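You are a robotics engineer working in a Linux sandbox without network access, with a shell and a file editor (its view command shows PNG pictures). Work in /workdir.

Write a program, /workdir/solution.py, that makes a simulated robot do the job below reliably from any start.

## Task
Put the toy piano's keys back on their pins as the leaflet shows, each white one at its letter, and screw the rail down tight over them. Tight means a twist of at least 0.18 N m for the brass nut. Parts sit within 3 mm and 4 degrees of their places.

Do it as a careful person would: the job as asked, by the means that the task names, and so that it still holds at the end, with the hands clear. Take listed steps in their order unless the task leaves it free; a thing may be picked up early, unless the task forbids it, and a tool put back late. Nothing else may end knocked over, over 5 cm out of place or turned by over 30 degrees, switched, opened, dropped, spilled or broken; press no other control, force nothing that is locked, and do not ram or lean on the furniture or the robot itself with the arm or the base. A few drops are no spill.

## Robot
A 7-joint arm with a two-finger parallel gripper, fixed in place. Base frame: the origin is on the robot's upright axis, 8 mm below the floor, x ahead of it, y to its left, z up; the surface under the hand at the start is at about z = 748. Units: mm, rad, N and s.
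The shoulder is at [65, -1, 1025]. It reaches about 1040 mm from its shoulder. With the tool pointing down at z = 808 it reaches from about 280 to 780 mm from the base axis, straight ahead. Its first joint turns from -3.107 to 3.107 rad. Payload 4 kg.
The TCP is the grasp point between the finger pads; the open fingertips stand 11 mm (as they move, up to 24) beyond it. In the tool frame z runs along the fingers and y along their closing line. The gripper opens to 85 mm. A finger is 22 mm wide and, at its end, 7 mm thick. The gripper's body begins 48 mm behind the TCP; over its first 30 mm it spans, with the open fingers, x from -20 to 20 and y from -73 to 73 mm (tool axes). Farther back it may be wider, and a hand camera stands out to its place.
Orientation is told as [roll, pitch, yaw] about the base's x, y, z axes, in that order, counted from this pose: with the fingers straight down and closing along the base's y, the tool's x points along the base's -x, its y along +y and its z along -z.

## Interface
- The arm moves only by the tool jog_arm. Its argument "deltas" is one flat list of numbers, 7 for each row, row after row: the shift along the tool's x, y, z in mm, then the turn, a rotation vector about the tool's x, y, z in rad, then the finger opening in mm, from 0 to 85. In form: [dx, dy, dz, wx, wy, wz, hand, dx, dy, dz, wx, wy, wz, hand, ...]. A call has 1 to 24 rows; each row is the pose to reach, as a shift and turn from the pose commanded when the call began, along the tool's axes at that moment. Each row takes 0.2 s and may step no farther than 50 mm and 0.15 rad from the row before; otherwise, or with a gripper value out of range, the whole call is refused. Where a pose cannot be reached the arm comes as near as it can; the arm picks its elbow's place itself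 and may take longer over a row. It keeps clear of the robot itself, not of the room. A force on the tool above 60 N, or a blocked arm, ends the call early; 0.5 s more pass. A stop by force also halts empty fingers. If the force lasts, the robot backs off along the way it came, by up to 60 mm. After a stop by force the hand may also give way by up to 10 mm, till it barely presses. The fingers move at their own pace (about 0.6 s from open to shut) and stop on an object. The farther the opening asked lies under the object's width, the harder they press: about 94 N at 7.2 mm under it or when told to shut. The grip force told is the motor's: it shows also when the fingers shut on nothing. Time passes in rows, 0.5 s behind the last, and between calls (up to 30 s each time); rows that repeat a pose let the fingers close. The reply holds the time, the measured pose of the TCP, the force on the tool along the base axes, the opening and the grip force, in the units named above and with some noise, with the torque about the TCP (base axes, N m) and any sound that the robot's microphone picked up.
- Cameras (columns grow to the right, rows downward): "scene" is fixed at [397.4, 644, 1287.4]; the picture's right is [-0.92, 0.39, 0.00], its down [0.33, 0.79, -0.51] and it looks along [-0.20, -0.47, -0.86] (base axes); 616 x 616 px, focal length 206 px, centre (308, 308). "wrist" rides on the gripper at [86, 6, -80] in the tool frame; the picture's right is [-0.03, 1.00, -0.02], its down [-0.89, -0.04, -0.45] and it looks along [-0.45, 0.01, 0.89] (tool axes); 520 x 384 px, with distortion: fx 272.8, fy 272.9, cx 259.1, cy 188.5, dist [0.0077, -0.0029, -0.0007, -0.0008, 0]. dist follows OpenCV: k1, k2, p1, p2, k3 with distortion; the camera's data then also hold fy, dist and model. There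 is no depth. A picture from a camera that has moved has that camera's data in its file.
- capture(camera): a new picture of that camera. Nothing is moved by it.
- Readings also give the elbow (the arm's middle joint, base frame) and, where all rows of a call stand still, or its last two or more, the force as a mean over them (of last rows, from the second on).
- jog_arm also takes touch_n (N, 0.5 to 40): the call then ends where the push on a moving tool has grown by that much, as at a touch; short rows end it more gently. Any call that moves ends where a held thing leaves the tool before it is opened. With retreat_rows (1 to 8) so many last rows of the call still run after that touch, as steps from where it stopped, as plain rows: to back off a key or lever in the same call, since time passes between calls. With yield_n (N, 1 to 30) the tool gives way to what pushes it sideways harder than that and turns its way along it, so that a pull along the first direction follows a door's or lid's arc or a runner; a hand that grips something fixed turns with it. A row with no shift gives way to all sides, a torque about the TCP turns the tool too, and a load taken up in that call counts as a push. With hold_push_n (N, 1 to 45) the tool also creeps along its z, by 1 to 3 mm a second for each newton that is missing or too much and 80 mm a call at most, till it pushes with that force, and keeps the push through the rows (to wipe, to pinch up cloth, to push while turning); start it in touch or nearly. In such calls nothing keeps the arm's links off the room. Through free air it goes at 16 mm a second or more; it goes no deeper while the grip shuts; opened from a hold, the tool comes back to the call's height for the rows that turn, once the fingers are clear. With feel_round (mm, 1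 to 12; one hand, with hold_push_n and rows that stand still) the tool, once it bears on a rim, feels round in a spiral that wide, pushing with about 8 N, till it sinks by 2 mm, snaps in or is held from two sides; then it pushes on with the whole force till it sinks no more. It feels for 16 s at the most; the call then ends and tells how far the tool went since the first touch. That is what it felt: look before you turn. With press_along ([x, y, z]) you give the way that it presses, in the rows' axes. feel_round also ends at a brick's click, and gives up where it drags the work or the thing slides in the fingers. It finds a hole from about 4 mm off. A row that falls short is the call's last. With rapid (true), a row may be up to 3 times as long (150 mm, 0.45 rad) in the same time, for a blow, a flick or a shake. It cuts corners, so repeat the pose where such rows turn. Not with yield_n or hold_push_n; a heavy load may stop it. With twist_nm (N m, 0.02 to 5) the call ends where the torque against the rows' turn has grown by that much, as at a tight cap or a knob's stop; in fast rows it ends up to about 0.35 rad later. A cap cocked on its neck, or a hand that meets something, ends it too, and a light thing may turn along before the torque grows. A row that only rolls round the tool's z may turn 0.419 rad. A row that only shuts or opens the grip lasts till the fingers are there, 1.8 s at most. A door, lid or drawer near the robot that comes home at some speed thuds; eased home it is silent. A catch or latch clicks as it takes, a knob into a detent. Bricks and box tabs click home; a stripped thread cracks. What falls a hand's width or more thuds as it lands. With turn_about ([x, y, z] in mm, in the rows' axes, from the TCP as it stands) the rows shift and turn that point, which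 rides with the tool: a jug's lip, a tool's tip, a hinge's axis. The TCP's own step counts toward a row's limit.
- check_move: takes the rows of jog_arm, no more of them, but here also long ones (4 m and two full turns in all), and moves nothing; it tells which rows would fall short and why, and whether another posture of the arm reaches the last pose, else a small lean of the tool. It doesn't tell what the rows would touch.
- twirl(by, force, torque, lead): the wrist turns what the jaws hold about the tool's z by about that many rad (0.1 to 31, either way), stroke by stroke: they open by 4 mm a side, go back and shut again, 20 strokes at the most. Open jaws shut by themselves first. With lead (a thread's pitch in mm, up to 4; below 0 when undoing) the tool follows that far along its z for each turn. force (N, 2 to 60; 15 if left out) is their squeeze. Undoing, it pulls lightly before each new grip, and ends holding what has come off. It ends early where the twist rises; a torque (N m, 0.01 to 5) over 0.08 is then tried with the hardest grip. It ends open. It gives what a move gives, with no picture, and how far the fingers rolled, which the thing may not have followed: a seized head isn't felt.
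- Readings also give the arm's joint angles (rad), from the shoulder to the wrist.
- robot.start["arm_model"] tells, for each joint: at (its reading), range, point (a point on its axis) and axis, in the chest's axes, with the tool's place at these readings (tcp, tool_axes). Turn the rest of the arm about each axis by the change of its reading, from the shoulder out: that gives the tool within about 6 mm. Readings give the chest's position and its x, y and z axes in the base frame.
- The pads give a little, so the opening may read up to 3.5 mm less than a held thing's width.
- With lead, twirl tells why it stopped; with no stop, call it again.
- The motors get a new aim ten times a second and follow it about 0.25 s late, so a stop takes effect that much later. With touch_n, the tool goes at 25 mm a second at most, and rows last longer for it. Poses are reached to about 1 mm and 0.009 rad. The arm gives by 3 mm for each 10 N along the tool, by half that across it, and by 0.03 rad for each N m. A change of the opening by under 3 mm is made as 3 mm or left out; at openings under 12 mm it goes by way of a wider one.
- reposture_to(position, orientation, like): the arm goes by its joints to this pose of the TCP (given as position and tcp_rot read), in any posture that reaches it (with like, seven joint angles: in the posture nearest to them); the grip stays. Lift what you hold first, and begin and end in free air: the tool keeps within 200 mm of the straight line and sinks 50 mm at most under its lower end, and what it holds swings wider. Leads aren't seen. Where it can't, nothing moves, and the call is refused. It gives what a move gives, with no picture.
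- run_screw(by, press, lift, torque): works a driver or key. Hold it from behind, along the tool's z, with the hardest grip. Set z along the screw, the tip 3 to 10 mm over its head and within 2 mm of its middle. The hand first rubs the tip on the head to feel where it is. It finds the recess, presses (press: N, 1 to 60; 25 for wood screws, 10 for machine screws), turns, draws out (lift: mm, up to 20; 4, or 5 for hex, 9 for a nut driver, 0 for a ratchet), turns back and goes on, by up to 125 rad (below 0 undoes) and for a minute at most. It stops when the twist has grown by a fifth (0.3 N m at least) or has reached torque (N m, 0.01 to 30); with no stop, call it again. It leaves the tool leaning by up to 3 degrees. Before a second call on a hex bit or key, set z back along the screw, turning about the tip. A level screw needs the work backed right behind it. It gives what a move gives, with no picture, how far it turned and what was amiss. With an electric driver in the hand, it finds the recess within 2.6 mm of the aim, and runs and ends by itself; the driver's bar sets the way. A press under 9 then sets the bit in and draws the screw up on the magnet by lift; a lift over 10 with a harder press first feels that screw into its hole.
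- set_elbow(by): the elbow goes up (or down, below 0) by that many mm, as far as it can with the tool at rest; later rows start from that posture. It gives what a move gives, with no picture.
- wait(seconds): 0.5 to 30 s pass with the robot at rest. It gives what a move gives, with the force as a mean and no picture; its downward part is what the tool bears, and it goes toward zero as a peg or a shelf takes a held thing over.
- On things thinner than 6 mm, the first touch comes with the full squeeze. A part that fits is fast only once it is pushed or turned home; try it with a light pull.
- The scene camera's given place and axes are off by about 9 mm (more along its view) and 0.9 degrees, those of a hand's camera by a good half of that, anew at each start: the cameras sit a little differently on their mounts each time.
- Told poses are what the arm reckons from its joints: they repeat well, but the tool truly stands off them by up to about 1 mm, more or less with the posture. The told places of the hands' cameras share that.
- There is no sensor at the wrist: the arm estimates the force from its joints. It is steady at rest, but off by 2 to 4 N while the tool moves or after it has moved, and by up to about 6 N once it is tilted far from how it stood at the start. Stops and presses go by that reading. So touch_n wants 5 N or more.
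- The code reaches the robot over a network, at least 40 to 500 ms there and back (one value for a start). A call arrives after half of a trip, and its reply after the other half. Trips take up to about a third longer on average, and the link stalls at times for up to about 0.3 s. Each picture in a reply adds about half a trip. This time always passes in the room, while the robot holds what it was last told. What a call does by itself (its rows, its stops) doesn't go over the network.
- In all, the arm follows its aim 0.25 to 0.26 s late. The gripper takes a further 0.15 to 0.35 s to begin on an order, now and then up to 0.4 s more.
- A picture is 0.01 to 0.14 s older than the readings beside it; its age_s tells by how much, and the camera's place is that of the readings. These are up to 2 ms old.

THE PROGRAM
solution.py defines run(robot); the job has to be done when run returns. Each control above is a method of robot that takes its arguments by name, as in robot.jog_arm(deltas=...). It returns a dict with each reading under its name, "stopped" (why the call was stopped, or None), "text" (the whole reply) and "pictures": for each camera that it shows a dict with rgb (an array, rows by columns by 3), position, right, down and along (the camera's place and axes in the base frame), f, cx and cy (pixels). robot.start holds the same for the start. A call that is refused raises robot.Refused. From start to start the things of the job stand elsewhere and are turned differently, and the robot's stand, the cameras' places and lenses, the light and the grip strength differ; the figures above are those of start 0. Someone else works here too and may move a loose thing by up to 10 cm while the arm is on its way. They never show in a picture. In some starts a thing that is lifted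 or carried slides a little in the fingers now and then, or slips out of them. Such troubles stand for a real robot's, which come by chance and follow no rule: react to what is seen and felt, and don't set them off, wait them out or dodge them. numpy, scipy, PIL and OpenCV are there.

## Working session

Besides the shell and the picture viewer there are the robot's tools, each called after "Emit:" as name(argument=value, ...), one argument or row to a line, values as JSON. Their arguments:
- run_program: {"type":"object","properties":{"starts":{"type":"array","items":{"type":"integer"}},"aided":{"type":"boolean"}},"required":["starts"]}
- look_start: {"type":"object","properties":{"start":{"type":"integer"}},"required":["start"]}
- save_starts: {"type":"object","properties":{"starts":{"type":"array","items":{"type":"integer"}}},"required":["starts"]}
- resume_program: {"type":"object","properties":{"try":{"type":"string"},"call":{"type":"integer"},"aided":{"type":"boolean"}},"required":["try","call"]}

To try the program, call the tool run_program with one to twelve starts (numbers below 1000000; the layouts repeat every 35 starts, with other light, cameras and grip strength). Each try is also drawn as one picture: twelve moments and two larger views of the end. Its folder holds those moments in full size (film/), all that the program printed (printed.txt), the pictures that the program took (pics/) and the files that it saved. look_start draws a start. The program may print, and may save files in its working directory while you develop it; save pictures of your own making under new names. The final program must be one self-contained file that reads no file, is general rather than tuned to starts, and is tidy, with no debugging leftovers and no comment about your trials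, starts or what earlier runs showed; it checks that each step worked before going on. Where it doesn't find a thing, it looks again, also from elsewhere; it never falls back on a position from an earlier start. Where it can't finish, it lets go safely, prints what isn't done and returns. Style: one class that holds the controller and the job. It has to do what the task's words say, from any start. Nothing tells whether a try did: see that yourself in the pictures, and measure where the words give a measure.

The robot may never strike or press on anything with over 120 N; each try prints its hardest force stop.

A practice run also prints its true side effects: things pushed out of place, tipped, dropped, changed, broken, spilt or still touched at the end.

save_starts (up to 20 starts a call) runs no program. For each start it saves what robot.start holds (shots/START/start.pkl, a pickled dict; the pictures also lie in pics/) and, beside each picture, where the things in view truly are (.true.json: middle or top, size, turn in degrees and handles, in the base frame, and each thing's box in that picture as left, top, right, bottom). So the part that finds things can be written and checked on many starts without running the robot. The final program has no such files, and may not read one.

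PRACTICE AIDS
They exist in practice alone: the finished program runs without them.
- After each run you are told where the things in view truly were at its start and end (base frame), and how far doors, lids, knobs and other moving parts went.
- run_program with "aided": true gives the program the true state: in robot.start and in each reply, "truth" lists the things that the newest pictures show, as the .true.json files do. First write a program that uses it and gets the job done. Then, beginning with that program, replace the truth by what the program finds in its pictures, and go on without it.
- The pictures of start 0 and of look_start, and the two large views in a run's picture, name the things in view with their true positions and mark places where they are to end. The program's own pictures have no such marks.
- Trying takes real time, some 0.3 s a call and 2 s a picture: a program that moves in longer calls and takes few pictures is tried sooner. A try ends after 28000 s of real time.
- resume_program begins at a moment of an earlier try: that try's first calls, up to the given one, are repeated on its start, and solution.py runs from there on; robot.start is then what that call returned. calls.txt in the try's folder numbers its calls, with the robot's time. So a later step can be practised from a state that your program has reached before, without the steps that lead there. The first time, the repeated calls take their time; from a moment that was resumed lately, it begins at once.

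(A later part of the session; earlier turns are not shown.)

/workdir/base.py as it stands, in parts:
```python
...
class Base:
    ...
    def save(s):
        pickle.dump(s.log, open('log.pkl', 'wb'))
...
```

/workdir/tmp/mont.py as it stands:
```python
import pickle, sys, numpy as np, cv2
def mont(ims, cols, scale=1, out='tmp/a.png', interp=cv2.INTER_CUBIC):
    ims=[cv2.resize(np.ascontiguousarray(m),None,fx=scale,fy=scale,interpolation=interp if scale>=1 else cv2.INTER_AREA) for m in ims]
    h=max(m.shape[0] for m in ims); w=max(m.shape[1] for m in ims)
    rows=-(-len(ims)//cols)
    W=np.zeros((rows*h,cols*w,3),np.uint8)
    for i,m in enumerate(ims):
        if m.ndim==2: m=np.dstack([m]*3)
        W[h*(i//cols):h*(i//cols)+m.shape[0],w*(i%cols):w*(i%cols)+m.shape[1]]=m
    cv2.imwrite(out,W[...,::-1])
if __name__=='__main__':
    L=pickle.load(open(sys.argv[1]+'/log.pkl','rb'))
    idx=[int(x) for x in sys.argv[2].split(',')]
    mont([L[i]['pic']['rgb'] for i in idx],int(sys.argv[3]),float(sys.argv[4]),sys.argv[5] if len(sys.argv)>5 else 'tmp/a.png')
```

Emit:
run_program(
  starts=[0,32],
  aided=true,
)

```text
start 0: the program ran to its end; ended at 45 s after 41 calls; force stops 0; side effects: none; picture: runs/004_start0/film.png
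truly, at the start (base frame, mm): white piano key middle [254.0, 579.0, 766.0], turned 133.0 degrees; black piano key middle [139.0, 487.0, 771.0], turned 156.0 degrees; white piano key middle [508.0, 252.0, 766.0], turned -31.0 degrees; black piano key middle [57.0, 508.0, 771.0], turned -32.0 degrees; white piano key middle [450.0, 320.0, 766.0], turned -52.0 degrees; white piano key middle [120.0, 709.0, 766.0], turned -60.0 degrees; black piano key middle [48.0, 580.0, 771.0], turned -84.0 degrees; white piano key middle [193.0, 616.0, 766.0], turned -35.0 degrees; black piano key middle [339.0, 229.0, 771.0], turned -16.0 degrees; white piano key middle [619.0, 206.0, 757.0], turned -48.0 degrees; black piano key middle [390.0, 164.0, 771.0], turned -5.0 degrees; white piano key middle [489.0, 305.0, 766.0], turned -46.0 degrees; white piano key middle [151.0, 672.0, 766.0], turned 117.0 degrees; stop rail middle [169.0, 321.0, 766.0], turned -45.0 degrees; brass nut middle [595.0, 268.0, 765.0], turned -36.0 degrees; brass nut middle [546.0, 112.0, 756.0], turned -154.0 degrees
truly, at the end (base frame, mm): white piano key middle [254.0, 579.0, 766.0], turned 133.0 degrees; black piano key middle [139.0, 487.0, 771.0], turned 156.0 degrees; white piano key middle [508.0, 252.0, 766.0], turned -31.0 degrees; black piano key middle [57.0, 508.0, 771.0], turned -32.0 degrees; white piano key middle [450.0, 320.0, 766.0], turned -52.0 degrees; white piano key middle [120.0, 709.0, 766.0], turned -60.0 degrees; black piano key middle [48.0, 580.0, 771.0], turned -84.0 degrees; white piano key middle [193.0, 616.0, 766.0], turned -35.0 degrees; black piano key middle [339.0, 229.0, 771.0], turned -16.0 degrees; white piano key middle [619.0, 206.0, 757.0], turned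 -48.0 degrees; black piano key middle [390.0, 164.0, 771.0], turned -5.0 degrees; white piano key middle [489.0, 305.0, 766.0], turned -46.0 degrees; white piano key middle [151.0, 672.0, 766.0], turned 117.0 degrees; stop rail middle [169.0, 321.0, 766.0], turned -45.0 degrees; brass nut middle [595.0, 268.0, 765.0], turned -36.0 degrees; brass nut middle [546.0, 112.0, 756.0], turned -154.0 degrees
.0, 1024.9]
chest axes: [[1.0, 0.0, 0.0], [0.0, 1.0, 0.0], [0.0, 0.0, 1.0]]
top [ 0.3 -0.1  0.1] [ 0.001 -0.004 -0.   ] [1.114, 0.278, 0.026, 1.503, 0.096, 1.073, -0.337] [1.5, 0.8, -2.7] 8.3
   cam [ 85.5   5.5 -79.4]
top [-0.5 -0.7 -0.6] [-0.002 -0.002 -0.001] [1.138, 0.408, 0.035, 1.916, 0.164, 0.539, -0.454] [1.3, -0.4, -0.9] 10.1
   cam [ 85.6   5.9 -79.6]
top [-0.1  0.5  0.2] [ 0.     0.003 -0.002] [1.004, 0.632, -0.054, 1.531, 0.037, 0.981, -0.283] [1.7, 2.5, -0.8] 11.6
   cam [ 85.3   5.7 -79.8]
top [-0.3 -0.3  0.3] [ 0.     0.    -0.002] [1.131, 0.635, -0.026, 1.52, 0.019, 0.984, -0.379] [2.6, 2.0, -2.3] 12.9
   cam [ 85.6   6.  -79.6]
top [ 1.  -0.3  0.3] [0.001 0.001 0.   ] [0.909, 0.583, -0.031, 1.623, 0.019, 0.935, -0.161] [0.6, 1.3, -0.7] 14.4
   cam [ 85.6   5.7 -79.6]
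top [-0.8  0.8 -0.4] [-0.003 -0.003  0.004] [0.906, 0.635, -0.246, 1.504, 0.176, 1.023, 0.393] [2.9, 0.4, -1.7] 16.5
   cam [ 85.3   5.5 -79.5]
top [ 0.2 -0.7  0.7] [ 0.004 -0.003  0.001] [0.771, 0.641, -0.457, 1.55, 0.316, 1.019, 1.042] [0.9, 1.1, -2.0] 18.6
   cam [ 85.3   5.6 -79.6]
top [-0.5  0.5 -0.4] [-0.004  0.005  0.003] [1.243, 0.84, -0.248, 1.278, 0.579, 1.414, 0.717] [2.1, 1.9, -0.6] 20.4
   cam [ 85.2   5.8 -79.4]
top [0.5 0.3 0.1] [-0.003 -0.001 -0.006] [1.194, 0.564, -0.38, 1.89, 0.934, 0.927, 1.002] [4.0, 3.2, -1.6] 22.5
   cam [ 85.6   5.6 -79.9]
top [ 0.5  0.3 -0.1] [0.007 0.002 0.001] [0.599, 0.695, -0.726, 1.578, 0.503, 1.058, 1.73] [0.2, 1.1, -1.0] 24.2
   cam [ 85.5   5.3 -79.4]
top [-1.1 -0.7 -0.4] [-0.003 -0.005 -0.002] [0.585, 0.482, -0.431, 1.892, 0.049, 0.562, 0.599] [1.8, 1.8, -1.0] 27.5
   cam [ 85.5   5.7 -79.9]
top [ 0.8 -0.3  0.3] [0.    0.005 0.004] [1.101, 0.63, 0.155, 1.491, -0.11, 1.033, -0.929] [1.9, 0.9, -3.7] 30.8
   cam [ 85.4   5.6 -79.4]
top [-0.3  0.2  0.1] [ 0.003 -0.    -0.003] [1.213, 0.621, 0.353, 1.536, -0.239, 1.025, -1.585] [1.6, 4.7, -3.6] 32.9
   cam [ 85.4   5.7 -79.6]
top [ 0.2  0.2 -0.1] [-0.001 -0.001  0.006] [0.705, 0.672, 0.127, 1.6, -0.656, 1.08, -1.002] [-0.3, 1.1, -1.6] 34.7
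   cam [ 85.9   5.8 -79.8]
top [-0.1  0.4 -0.3] [-0.003  0.    -0.003] [0.812, 0.393, 0.154, 2.166, -1.089, 0.48, -1.335] [2.7, 3.5, -3.1] 36.8
   cam [ 85.4   6.  -79.5]
top [-0.1  0.3  0.1] [ 0.002 -0.004  0.   ] [1.386, 0.639, 0.625, 1.588, -0.412, 1.047, -2.26] [1.4, 0.8, -3.5] 38.8
   cam [ 85.5   5.4 -79.3]
40.5 0.1 40.7 [327.  416.7 892.1]
21.6 0.0 42.2 [327.  416.7 892. ]
11.6 0.2 43.4 [327.  416.7 892.1]
0.0 74.8 44.7 [327.  416.7 892.1]

start 32: the program ran to its end; ended at 22 s after 13 calls; force stops 0; side effects: none; picture: runs/004_start32/film.png
truly, at the start (base frame, mm): white piano key middle [83.0, 743.0, 766.0], turned -4.0 degrees; black piano key middle [102.0, 531.0, 771.0], turned -42.0 degrees; white piano key middle [138.0, 680.0, 766.0], turned -14.0 degrees; black piano key middle [90.0, 558.0, 771.0], turned 137.0 degrees; white piano key middle [458.0, 444.0, 766.0], turned -30.0 degrees; white piano key middle [191.0, 666.0, 766.0], turned -31.0 degrees; black piano key middle [50.0, 598.0, 771.0], turned 171.0 degrees; white piano key middle [237.0, 646.0, 766.0], turned 136.0 degrees; black piano key middle [360.0, 295.0, 771.0], turned 130.0 degrees; white piano key middle [688.0, 364.0, 757.0], turned -107.0 degrees; black piano key middle [407.0, 292.0, 771.0], turned -59.0 degrees; white piano key middle [504.0, 389.0, 766.0], turned -33.0 degrees; white piano key middle [542.0, 363.0, 766.0], turned 139.0 degrees; stop rail middle [216.0, 369.0, 766.0], turned 150.0 degrees; brass nut middle [524.0, 246.0, 764.0], turned -30.0 degrees; brass nut middle [420.0, 169.0, 764.0], turned 27.0 degrees
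truly, at the end (base frame, mm): white piano key middle [83.0, 743.0, 766.0], turned -4.0 degrees; black piano key middle [102.0, 531.0, 771.0], turned -42.0 degrees; white piano key middle [138.0, 680.0, 766.0], turned -14.0 degrees; black piano key middle [90.0, 558.0, 771.0], turned 137.0 degrees; white piano key middle [458.0, 444.0, 766.0], turned -30.0 degrees; white piano key middle [191.0, 666.0, 766.0], turned -31.0 degrees; black piano key middle [50.0, 598.0, 771.0], turned 171.0 degrees; white piano key middle [237.0, 646.0, 766.0], turned 136.0 degrees; black piano key middle [360.0, 295.0, 771.0], turned 130.0 degrees; white piano key middle [688.0, 364.0, 757.0], turned -107.0 degrees; black piano key middle [407.0, 292.0, 771.0], turned -59.0 degrees; white piano key middle [504.0, 389.0, 766.0], turned -33.0 degrees; white piano key middle [542.0, 363.0, 766.0], turned 139.0 degrees; stop rail middle [216.0, 369.0, 766.0], turned 150.0 degrees; brass nut middle [524.0, 246.0, 764.0], turned -30.0 degrees; brass nut middle [420.0, 169.0, 764.0], turned 27.0 degrees
{'name': 'white piano key', 'centre': [688.0, 364.0, 757.0], 'size': [21.0, 134.0, 17.0], 'yaw': -107.0, 'tilt': 90, 'foot_top_z': [742.0, 772.0]}
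posture [ 0.53  0.65  0.    0.89  0.    1.6  -0.05] 0.0 [0.543, 0.654, 0.026, 0.888, -0.019, 1.599, -0.037] [ 0.  -0.1  0.4] 8.0
side [-23.8 -11.1  26.2] [ 0.001 -0.005 -0.   ] [0.511, 1.288, 0.054, 0.044, -0.051, 1.805, -0.023] [-0.9, 1.2, -0.9] 10.9
   cam [ 83.2  -4.  -80.8]
side [-21.3 -31.6  25.1] [ 0.25  -0.192 -0.869] [0.517, 1.29, 0.058, 0.044, -0.047, 1.803, 0.0] [-0.7, 0.6, -0.3] 12.2
   cam [ 83.2  -3.9 -80.8]
side [-25.7 -49.1  25. ] [ 0.502 -0.369 -0.838] [0.518, 1.283, 0.058, 0.061, -0.045, 1.794, 0.007] [0.1, -0.1, -0.6] 13.3
   cam [ 83.4  -3.9 -80.9]
side [-23.4 -10.   21.3] [-0.006 -0.009  0.032] [0.517, 1.297, 0.058, 0.04, -0.047, 1.799, 0.007] [-1.2, 0.9, -0.7] 14.8
   cam [ 83.2  -3.6 -80.6]
side [ 0.3 -0.6  0.3] [ 0.002  0.003 -0.008] [0.798, 1.356, 1.703, 0.878, -1.796, 1.785, -1.688] [-0.3, 0.4, -0.9] 20.4
   cam [ 83.4  -3.8 -80.6]
side [0.3 0.7 0.8] [ 0.002 -0.003 -0.001] [0.782, 1.323, 1.539, 1.189, -1.92, 1.773, -1.382] [-0.4, 0.8, -2.4] 22.1
   cam [ 83.2  -3.9 -80.8]
```

```bash
cd /workdir; head -3 runs/004_start0/printed.txt; cat > tmp/x.py <<'E'
import sys; sys.path.insert(0,'tmp')
from mont import *
A=pickle.load(open('runs/004_start0/log.pkl','rb')); B=pickle.load(open('runs/004_start32/log.pkl','rb'))
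mont([A[i]['pic']['rgb'] for i in (0,2,3,7,13,17,18)]+[B[i]['pic']['rgb'] for i in (0,5)],3,1.25)
E
python3 tmp/x.py
```

```text
posture [ 1.06  0.32 -0.    1.38 -0.    1.44 -0.27] 0.0 [1.068, 0.321, 0.019, 1.375, -0.01, 1.447, -0.264] [-0.3  0.1  0.1] 6.9
clock: 6.9
position: [277.3, 387.7, 1075.1]
```

View /workdir/tmp/a.png

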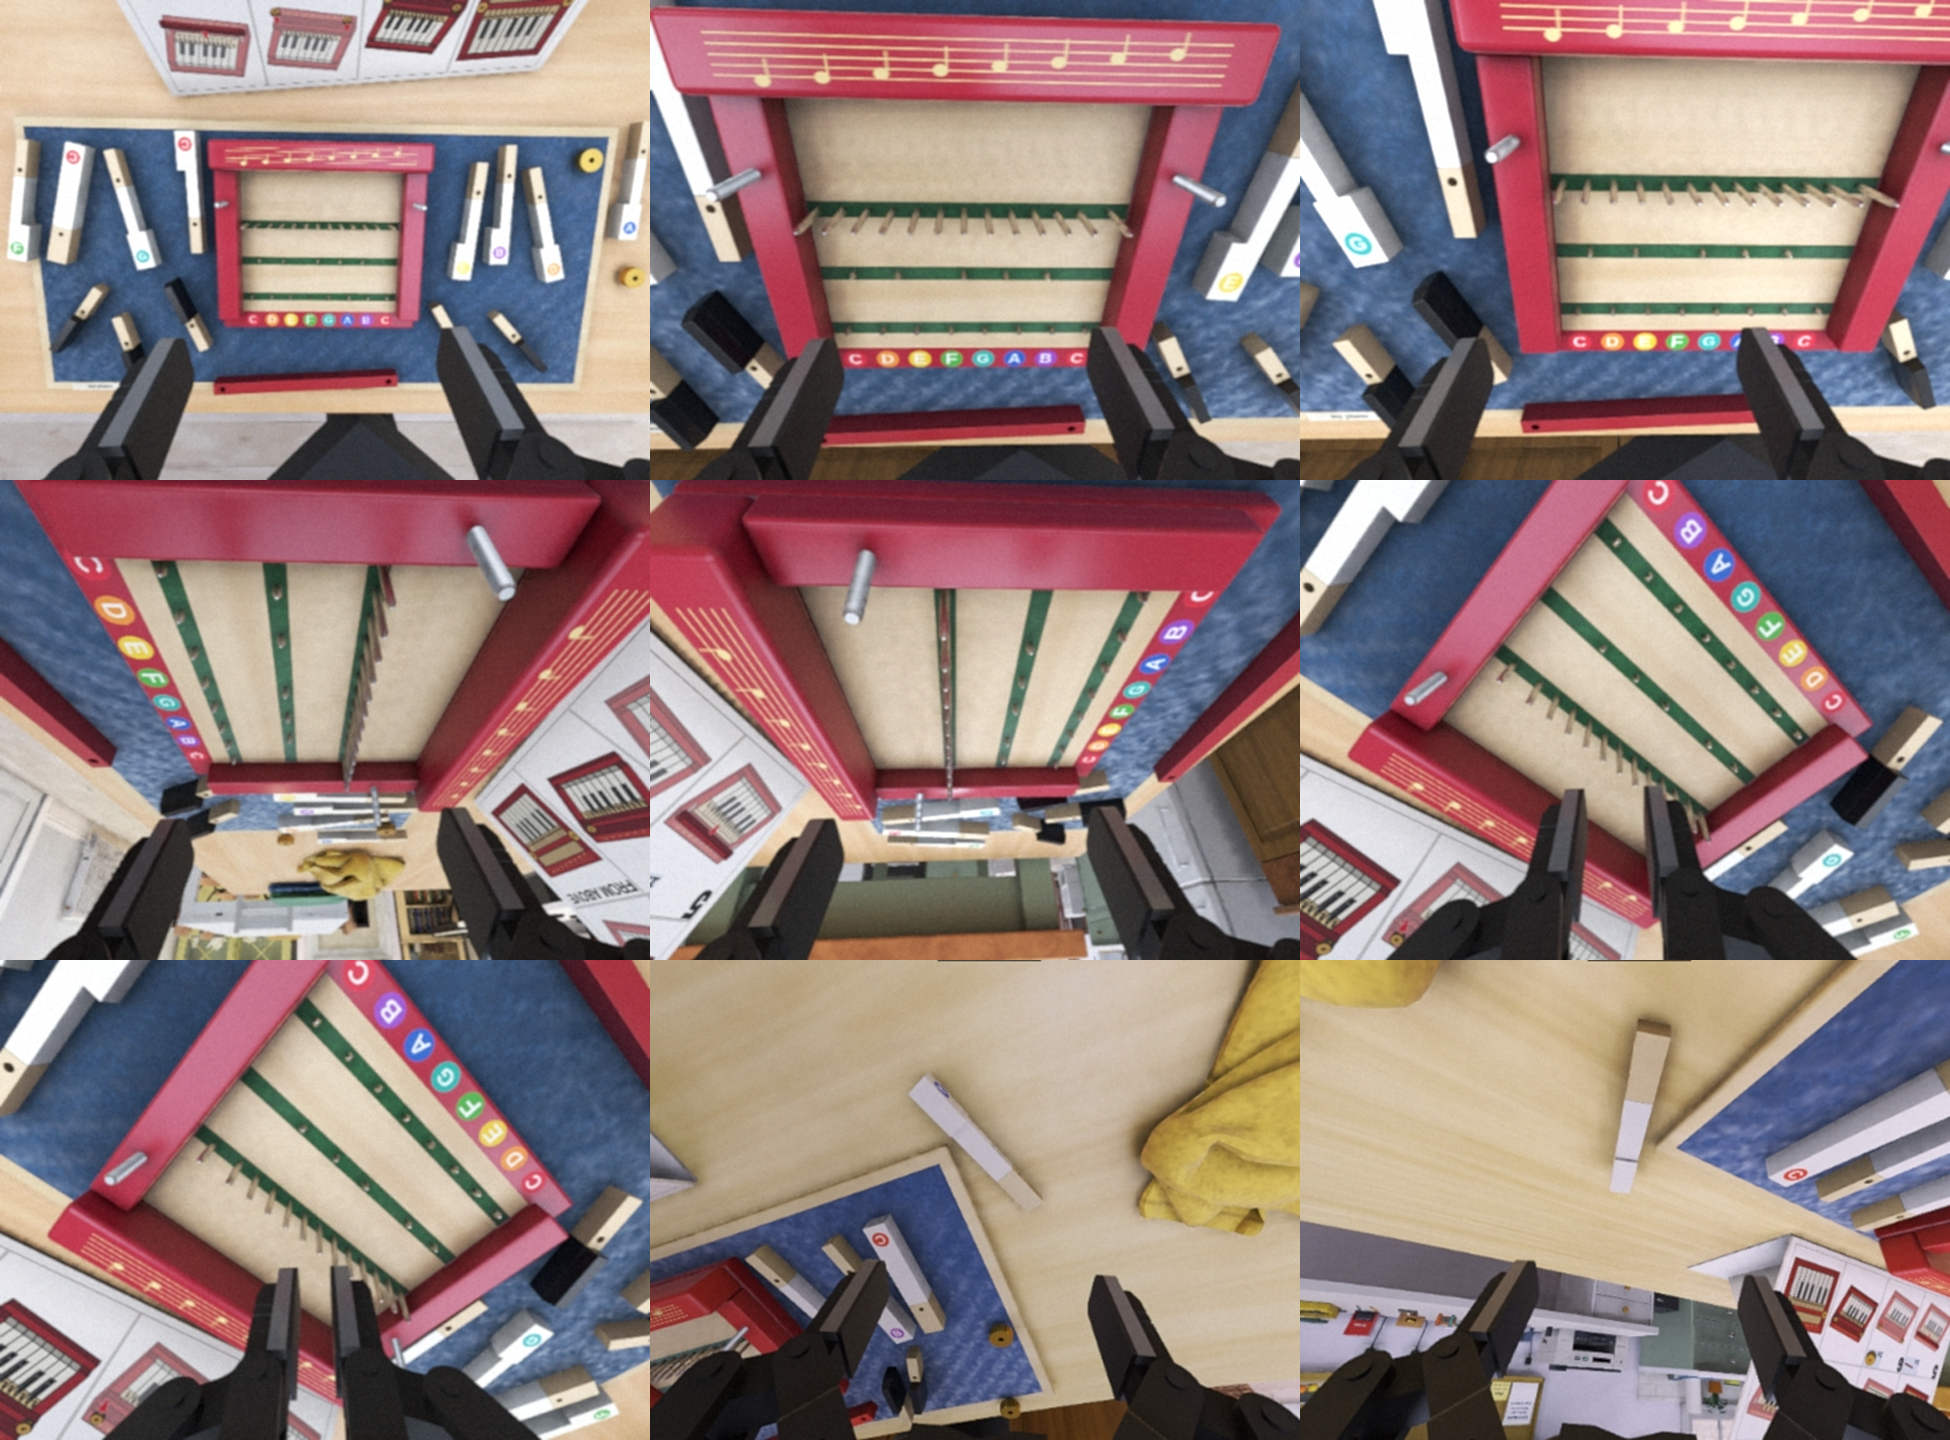

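```bash
cd /workdir; cat > tmp/ba.py <<'E'
import pickle, numpy as np, cv2, sys
from scipy.spatial.transform import Rotation as Rot
from scipy.optimize import least_squares
L=pickle.load(open('runs/003_start0/log.pkl','rb'))+pickle.load(open('runs/004_start0/log.pkl','rb'))[:16]
def K(p): return np.array([[p['f'],0,p['cx']],[0,p['fy'],p['cy']],[0,0,1]])
def pose(p,x=np.zeros(6)):
    R=np.array([p['right'],p['down'],p['along']]).T
    R=Rot.from_matrix(R).as_matrix()
    return p['position']+R@x[:3], R@Rot.from_rotvec(x[3:6]).as_matrix()
if __name__=='__main__':
    sift=cv2.SIFT_create(contrastThreshold=0.02,enable_precise_upscale=True)
    F=[]
    for l in L:
        p=l['pic']; g=cv2.cvtColor(p['rgb'],cv2.COLOR_RGB2GRAY)
        m=np.full(g.shape,255,np.uint8); m[255:,:165]=0; m[255:,340:]=0
        k,d=sift.detectAndCompute(g,m)
        uv=np.array([q.pt for q in k])
        n=cv2.undistortPoints(uv[:,None],K(p),p['dist'])[:,0]
        F.append((n,d))
    M=[]
    bf=cv2.BFMatcher()
    for i in range(len(L)):
        for j in range(i):
            if np.linalg.norm(L[i]['pic']['position']-L[j]['pic']['position'])<20: continue
            m=[a for a,b in bf.knnMatch(F[i][1],F[j][1],2) if a.distance<.7*b.distance]
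            if len(m)>8: M.append((i,j,F[i][0][[a.queryIdx for a in m]],F[j][0][[a.trainIdx for a in m]]))
    def res(x):
        P=[pose(l['pic'],x) for l in L]; out=[]
        s=1+(x[6] if len(x)>6 else 0); o=x[7:9] if len(x)>7 else 0
        for i,j,a,b in M:
            ra=np.c_[a*s+o,np.ones(len(a))]@P[i][1].T; rb=np.c_[b*s+o,np.ones(len(a))]@P[j][1].T
            t=P[i][0]-P[j][0]; t/=np.linalg.norm(t)
            na=np.cross(t,ra); nb=np.cross(t,rb)
            e=(na*rb).sum(1)
            out.append(273*e/np.sqrt(((na@P[j][1])[:,:2]**2).sum(1)+((nb@P[i][1])[:,:2]**2).sum(1)))
        return np.concatenate(out)
    for n in (6,7,9):
        r=least_squares(res,np.zeros(n),loss='cauchy',f_scale=3,x_scale=[1,1,1,.003,.003,.003,.003,.003,.003][:n])
        r=least_squares(res,r.x,loss='cauchy',f_scale=.4,x_scale=[1,1,1,.003,.003,.003,.003,.003,.003][:n])
        print(np.round(r.x,4),len(r.fun),np.median(abs(r.fun)),np.median(abs(res(np.zeros(6)))), np.round(np.sqrt(np.diag(np.linalg.inv(r.jac.T@r.jac)))*.35,4))
        if n==6: np.save('tmp/he0.npy',r.x)
E
python3 tmp/ba.py
```

```text
[-2.6308e+00 -3.0935e+00  1.6549e+00  1.7000e-03  3.6000e-03 -1.4000e-03] 24667 14.770786483024935 15.020091657642425 [0.0238 0.0442 0.0403 0.0001 0.0001 0.0001]
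[-2.7001e+00 -3.1198e+00  1.2209e+00  1.7000e-03  3.9000e-03 -1.4000e-03
 -2.2000e-03] 24667 14.712608458385699 15.020091657642425 [0.0255 0.0422 0.0626 0.0001 0.0001 0.0001 0.0003]
[-2.7749e+00 -3.1094e+00  1.1133e+00  6.0000e-04  2.1000e-03 -1.4000e-03
 -2.7000e-03  2.4000e-03 -1.3000e-03] 24667 14.716224812659087 15.020091657642425 [0.024  0.0433 0.0511 0.0003 0.0002 0.0001 0.0003 0.0002 0.0004]
```

```bash
cd /workdir; cat > tmp/tri.py <<'E'
import sys; sys.path.insert(0,'tmp')
from ba import *
x=np.load('tmp/he0.npy')
def ray(i,uv):
    p=L[i]['pic']; c,R=pose(p,x)
    n=cv2.undistortPoints(np.array([[uv]],float),K(p),p['dist'])[0,0]
    d=R@np.r_[n,1]; return c,d/np.linalg.norm(d)
def tri(obs):
    A=np.zeros((3,3)); b=np.zeros(3); rs=[ray(i,uv) for i,uv in obs]
    for c,d in rs: P=np.eye(3)-np.outer(d,d); A+=P; b+=P@c
    X=np.linalg.solve(A,b)
    return X,max(np.linalg.norm(np.cross(X-c,d)) for c,d in rs)
def B(u,v):
    i=8+(u>988)+2*(v>730); return i,(((u%988)+.5)/1.9-.5,((v%730)+.5)/1.9-.5)
def A(u,v):
    i=22+[0,2,3,7,13,15,15][u//650+3*(v//480)]; return i,(((u%650)+.5)/1.25-.5,((v%480)+.5)/1.25-.5)
def proj(i,X):
    p=L[i]['pic']; c,R=pose(p,x)
    return cv2.projectPoints(((X.reshape(-1,3)-c)@R),np.zeros(3),np.zeros(3),K(p),p['dist'])[0].reshape(X.shape[:-1]+(2,))
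if __name__=='__main__':
    P={'studRtip':[B(213,492),B(1185,547),B(347,1305),A(1219,201),A(853,617),A(1410,697)],
    'studRbase':[B(258,472),B(1226,487),B(366,1233),A(1177,180),A(864,558)],
    'studLtip':[B(815,495),B(1804,543),A(711,192),A(1493,154),A(505,591)],
    'studLbase':[B(766,477),B(1760,488),A(757,176),A(478,533)],
    'Clow':[B(695,143),B(1775,81),B(1620,765),A(852,358),A(1580,341),A(1833,703)],
    'Chigh':[B(329,140),B(1237,66),A(1077,358),A(1659,493)],
    'pinCtip':[B(737,417),B(1743,455),B(1607,1211),A(797,235),A(1558,203),A(392,604)],
    'pinHtip':[B(303,414),B(1268,455),B(436,1194),B(1044,1206),A(1130,236),A(1897,205),A(1500,680)],
    'pinHbase':[B(324,407),B(1289,408),B(439,1142),B(1103,1152),A(1120,213)],
    'guideH':[B(325,205),B(1251,175),B(434,866),A(1086,329),A(1617,542)],
    'guideC':[B(699,208),B(1758,185),B(1607,890),A(846,329),A(1580,310)],
    'guideC#':[B(677,312),B(1699,313),B(1560,1044),B(924,1032),A(851,276),A(1589,254)],
    'cheekRfrontout':[B(227,141),B(1085,91),B(266,759),A(1278,505)],
    'cheekRfrontin':[B(284,141),B(1171,93),B(372,763),A(1240,531)],
    'backRtop':[B(336,1356),B(998,1360),A(1252,106),A(712,553),A(1349,755)],
    'floorRback':[B(301,545),B(1283,524),B(414,1273),B(1122,1280),A(802,590),A(1445,707)],
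    'floorLfront':[B(723,169),B(1802,118),B(1658,815),A(1564,331)],
    }
    T={k:tri(v) for k,v in P.items()}
    ex=T['studRtip'][0]-T['studLtip'][0]; ex[2]=0; ex/=np.linalg.norm(ex)
    R=np.array([ex,[-ex[1],ex[0],0],[0,0,1]]).T; o=(T['studRtip'][0]+T['studLtip'][0])/2; o[2]=757.3
    o+=R[:,1]*((T['pinHtip'][0]-o)@R[:,1])
    print(o,np.degrees(np.arctan2(ex[1],ex[0])))
    for k,(X,e) in T.items(): print(k,np.round((X-o)@R,1),round(e,2))
E
python3 tmp/tri.py
```

```text
[329.24402775 445.88309441 757.3       ] -47.9316637056106
studRtip [104.   25.1  66.5] 0.73
studRbase [103.4  25.7  36.1] 1.24
studLtip [-104.    25.1   66.1] 1.05
studLbase [-103.5   24.9   37. ] 1.3
Clow [ -80.1 -115.7   18.3] 1.93
Chigh [  79.9 -115.2   18.8] 0.51
pinCtip [-84.2  -0.7  49.6] 1.58
pinHtip [79.6 -0.  49. ] 0.89
pinHbase [81.6  0.6 20.5] 4.33
guideH [ 80.4 -86.1  21.3] 0.95
guideC [-79.9 -86.5  21.4] 2.13
guideC# [-71.  -42.5  22.9] 0.66
cheekRfrontout [ 119.3 -109.4   28.6] 3.43
cheekRfrontin [ 101.  -111.9   16.5] 6.93
backRtop [112.6  64.5  56.9] 12.81
floorRback [88.8 54.8 25.5] 7.57
floorLfront [ -90.5 -105.3   19.6] 1.16
```

```bash
cd /workdir; cat > tmp/rect.py <<'E'
import sys; sys.path.insert(0,'tmp')
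from tri import *
from mont import mont
o=np.array([329.24,445.88,757.3]); a=np.radians(-47.93)
R=Rot.from_rotvec([0,0,a]).as_matrix()
def rect(i,X):
    uv=proj(i,X).astype(np.float32)
    im=cv2.remap(L[i]['pic']['rgb'].astype(np.float32),uv[...,0],uv[...,1],cv2.INTER_CUBIC,borderValue=(np.nan,)*3)
    im[(uv[...,1]>258)&((uv[...,0]<160)|(uv[...,0]>345))]=np.nan
    return im
def plane(z,xs,ys,o=o,R=R):
    X,Y=np.meshgrid(xs,ys); return np.dstack([X,Y,X*0+z])@R.T+o
if __name__=='__main__':
    idx=[7,8,9,10,11,12,13,23,24,25,26,27,28,29,30,31,32,33,34,35,36,37]
    for name,xs,ys,zs in (('letters',np.arange(-60,60,.5),np.arange(-122,-108,.5),np.arange(16,22,.25)),
        ('s1',np.arange(-60,60,.5),np.arange(-96,-76,.5),np.arange(16,22,.25)),('s2',np.arange(-60,60,.5),np.arange(-52,-32,.5),np.arange(16,22,.25)),('s3',np.arange(-60,60,.5),np.arange(-8,8,.5),np.arange(16,22,.25)),('notes',np.arange(-80,80,.5),np.arange(60,80,.5),np.arange(50,70,.25))):
        sc=[]
        for z in zs:
            S=np.array([rect(i,plane(z,xs,ys))[...,1] for i in idx]); S=S[~np.isnan(S).any((1,2))]
            S-=S.mean((1,2),keepdims=True); S/=S.std((1,2),keepdims=True)
            sc.append(S.mean(0).var())
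        print(name,zs[np.argmax(sc)],max(sc))
    out=[]
    for z in (18.7,36.5):
        xs=np.arange(-130,130,.25); ys=np.arange(100,-135,-.25)
        im=np.nan_to_num(np.nanmedian([rect(i,plane(z,xs,ys)) for i in idx[::2]],0)).clip(0,255).astype(np.uint8).copy()
        for v in range(-130,131,10):
            u=int((v+130)*4); cv2.line(im,(u,0),(u,8),(255,255,255)); cv2.putText(im,str(v),(u-10,20),0,.33,(0,0,0))
            u=int((100-v)*4); cv2.line(im,(0,u),(8,u),(255,255,255)); cv2.putText(im,str(v),(10,u+4),0,.33,(255,255,0))
        out.append(im)
    mont(out,2,1)
E
python3 tmp/rect.py 2>/dev/null
```

```text
letters 18.75 0.9538332
s1 18.5 0.96097374
s2 18.75 0.9605082
s3 18.75 0.8236958
notes 65.75 0.7208018
```

View /workdir/tmp/a.png

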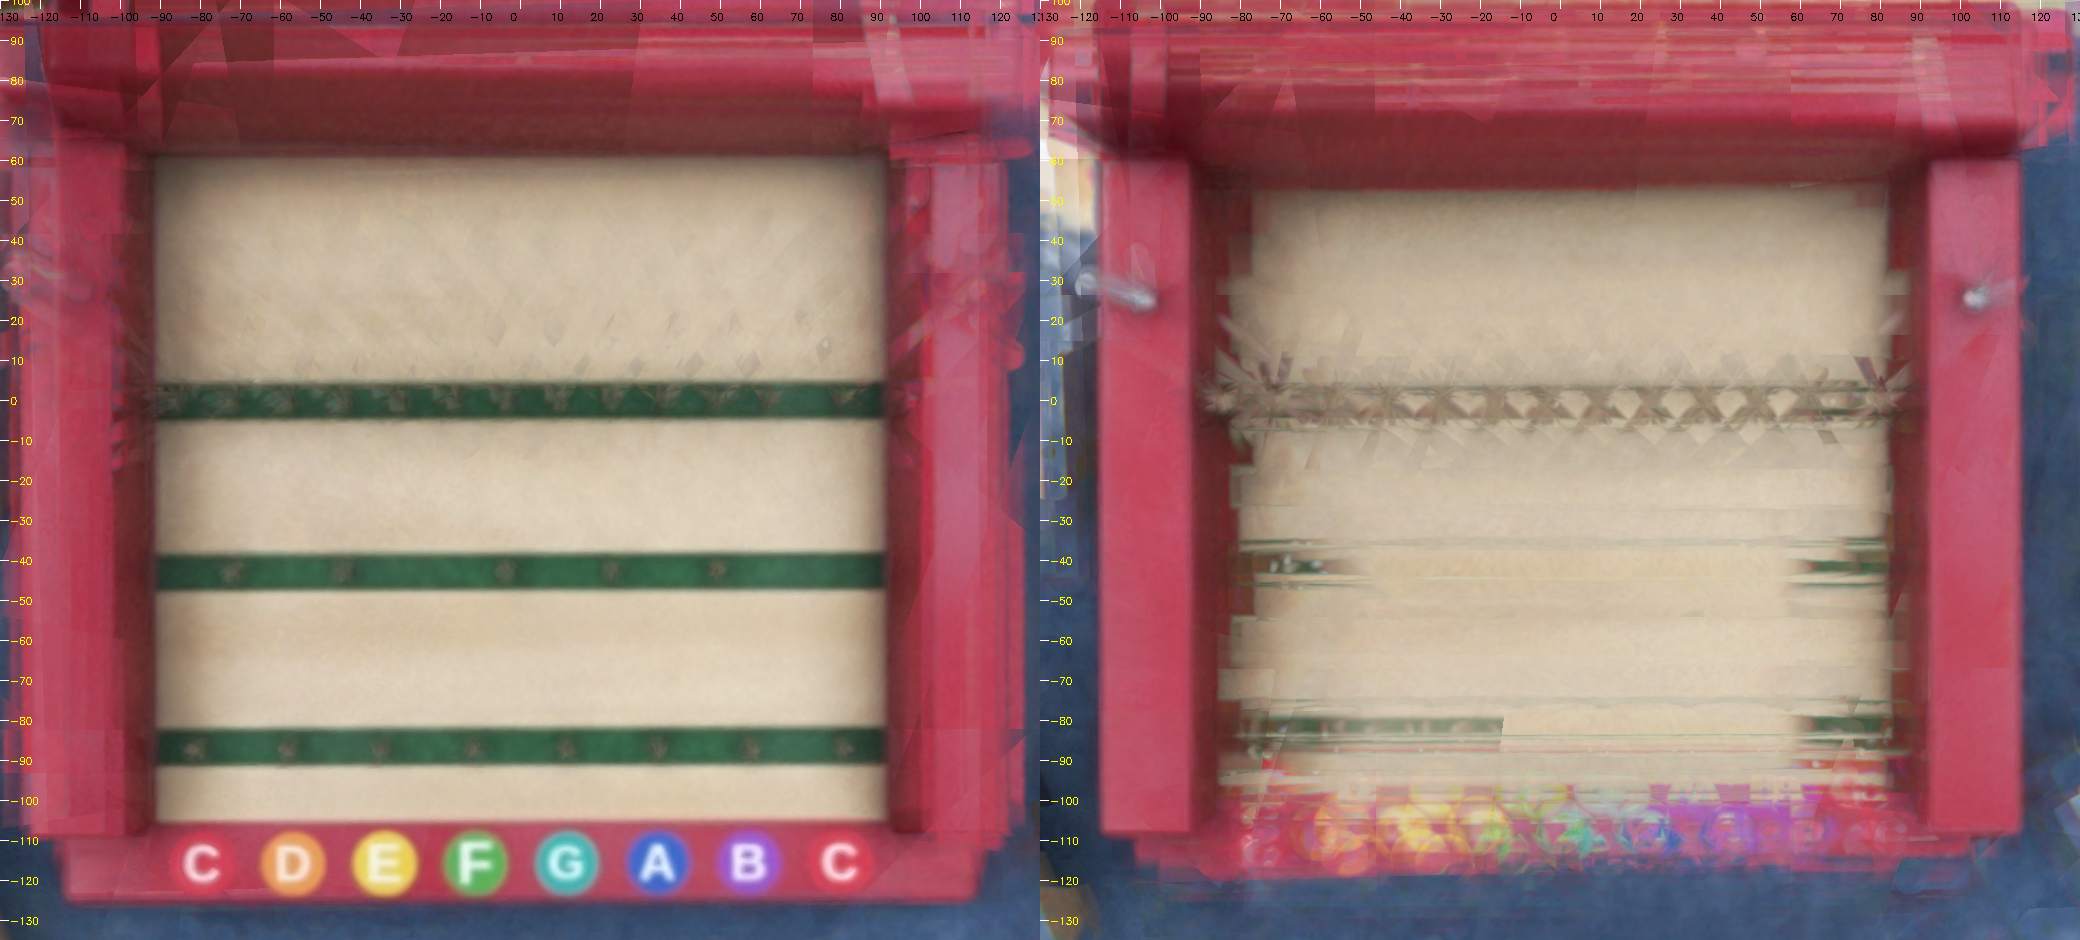

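```bash
cd /workdir; cat > tmp/rect2.py <<'E'
import sys; sys.path.insert(0,'tmp')
from rect import *
import json
T=json.load(open('shots/0/pics/000_scene.true.json'))['things']
out=[]
def one(k,i,z,ly=75,rot=0,dy=0):
    t=T[k]; c=np.array(t['centre']); c[2]=t['foot_top_z'][0]+.3
    Rk=Rot.from_rotvec([0,0,np.radians(t['yaw']+rot)]).as_matrix()
    xs=np.arange(-16,16,1/8); ys=np.arange(ly,-ly,-1/8)+dy
    im=np.nan_to_num(rect(i,plane(z,xs,ys,c,Rk))).clip(0,255).astype(np.uint8).copy()
    for v in range(-70,71,5):
        u=int((ly-v)*8); cv2.line(im,(0,u),(8,u),(255,0,0)); cv2.putText(im,str(v+dy),(10,u+4),0,.33,(255,255,0))
        u=int((v+16)*8); cv2.line(im,(u,0),(u,12),(255,0,0))
    out.append(im)
one(0,15,17.5); one(2,19,17.5); one(7,15,17.5); one(11,19,17.5); one(3,18,17.5); one(3,18,28.3); one(13,21,17.5,rot=90,dy=50); one(14,20,14.7)
mont(out,8,1)
E
python3 tmp/rect2.py 2>/dev/null
```

```text
(no output)
```

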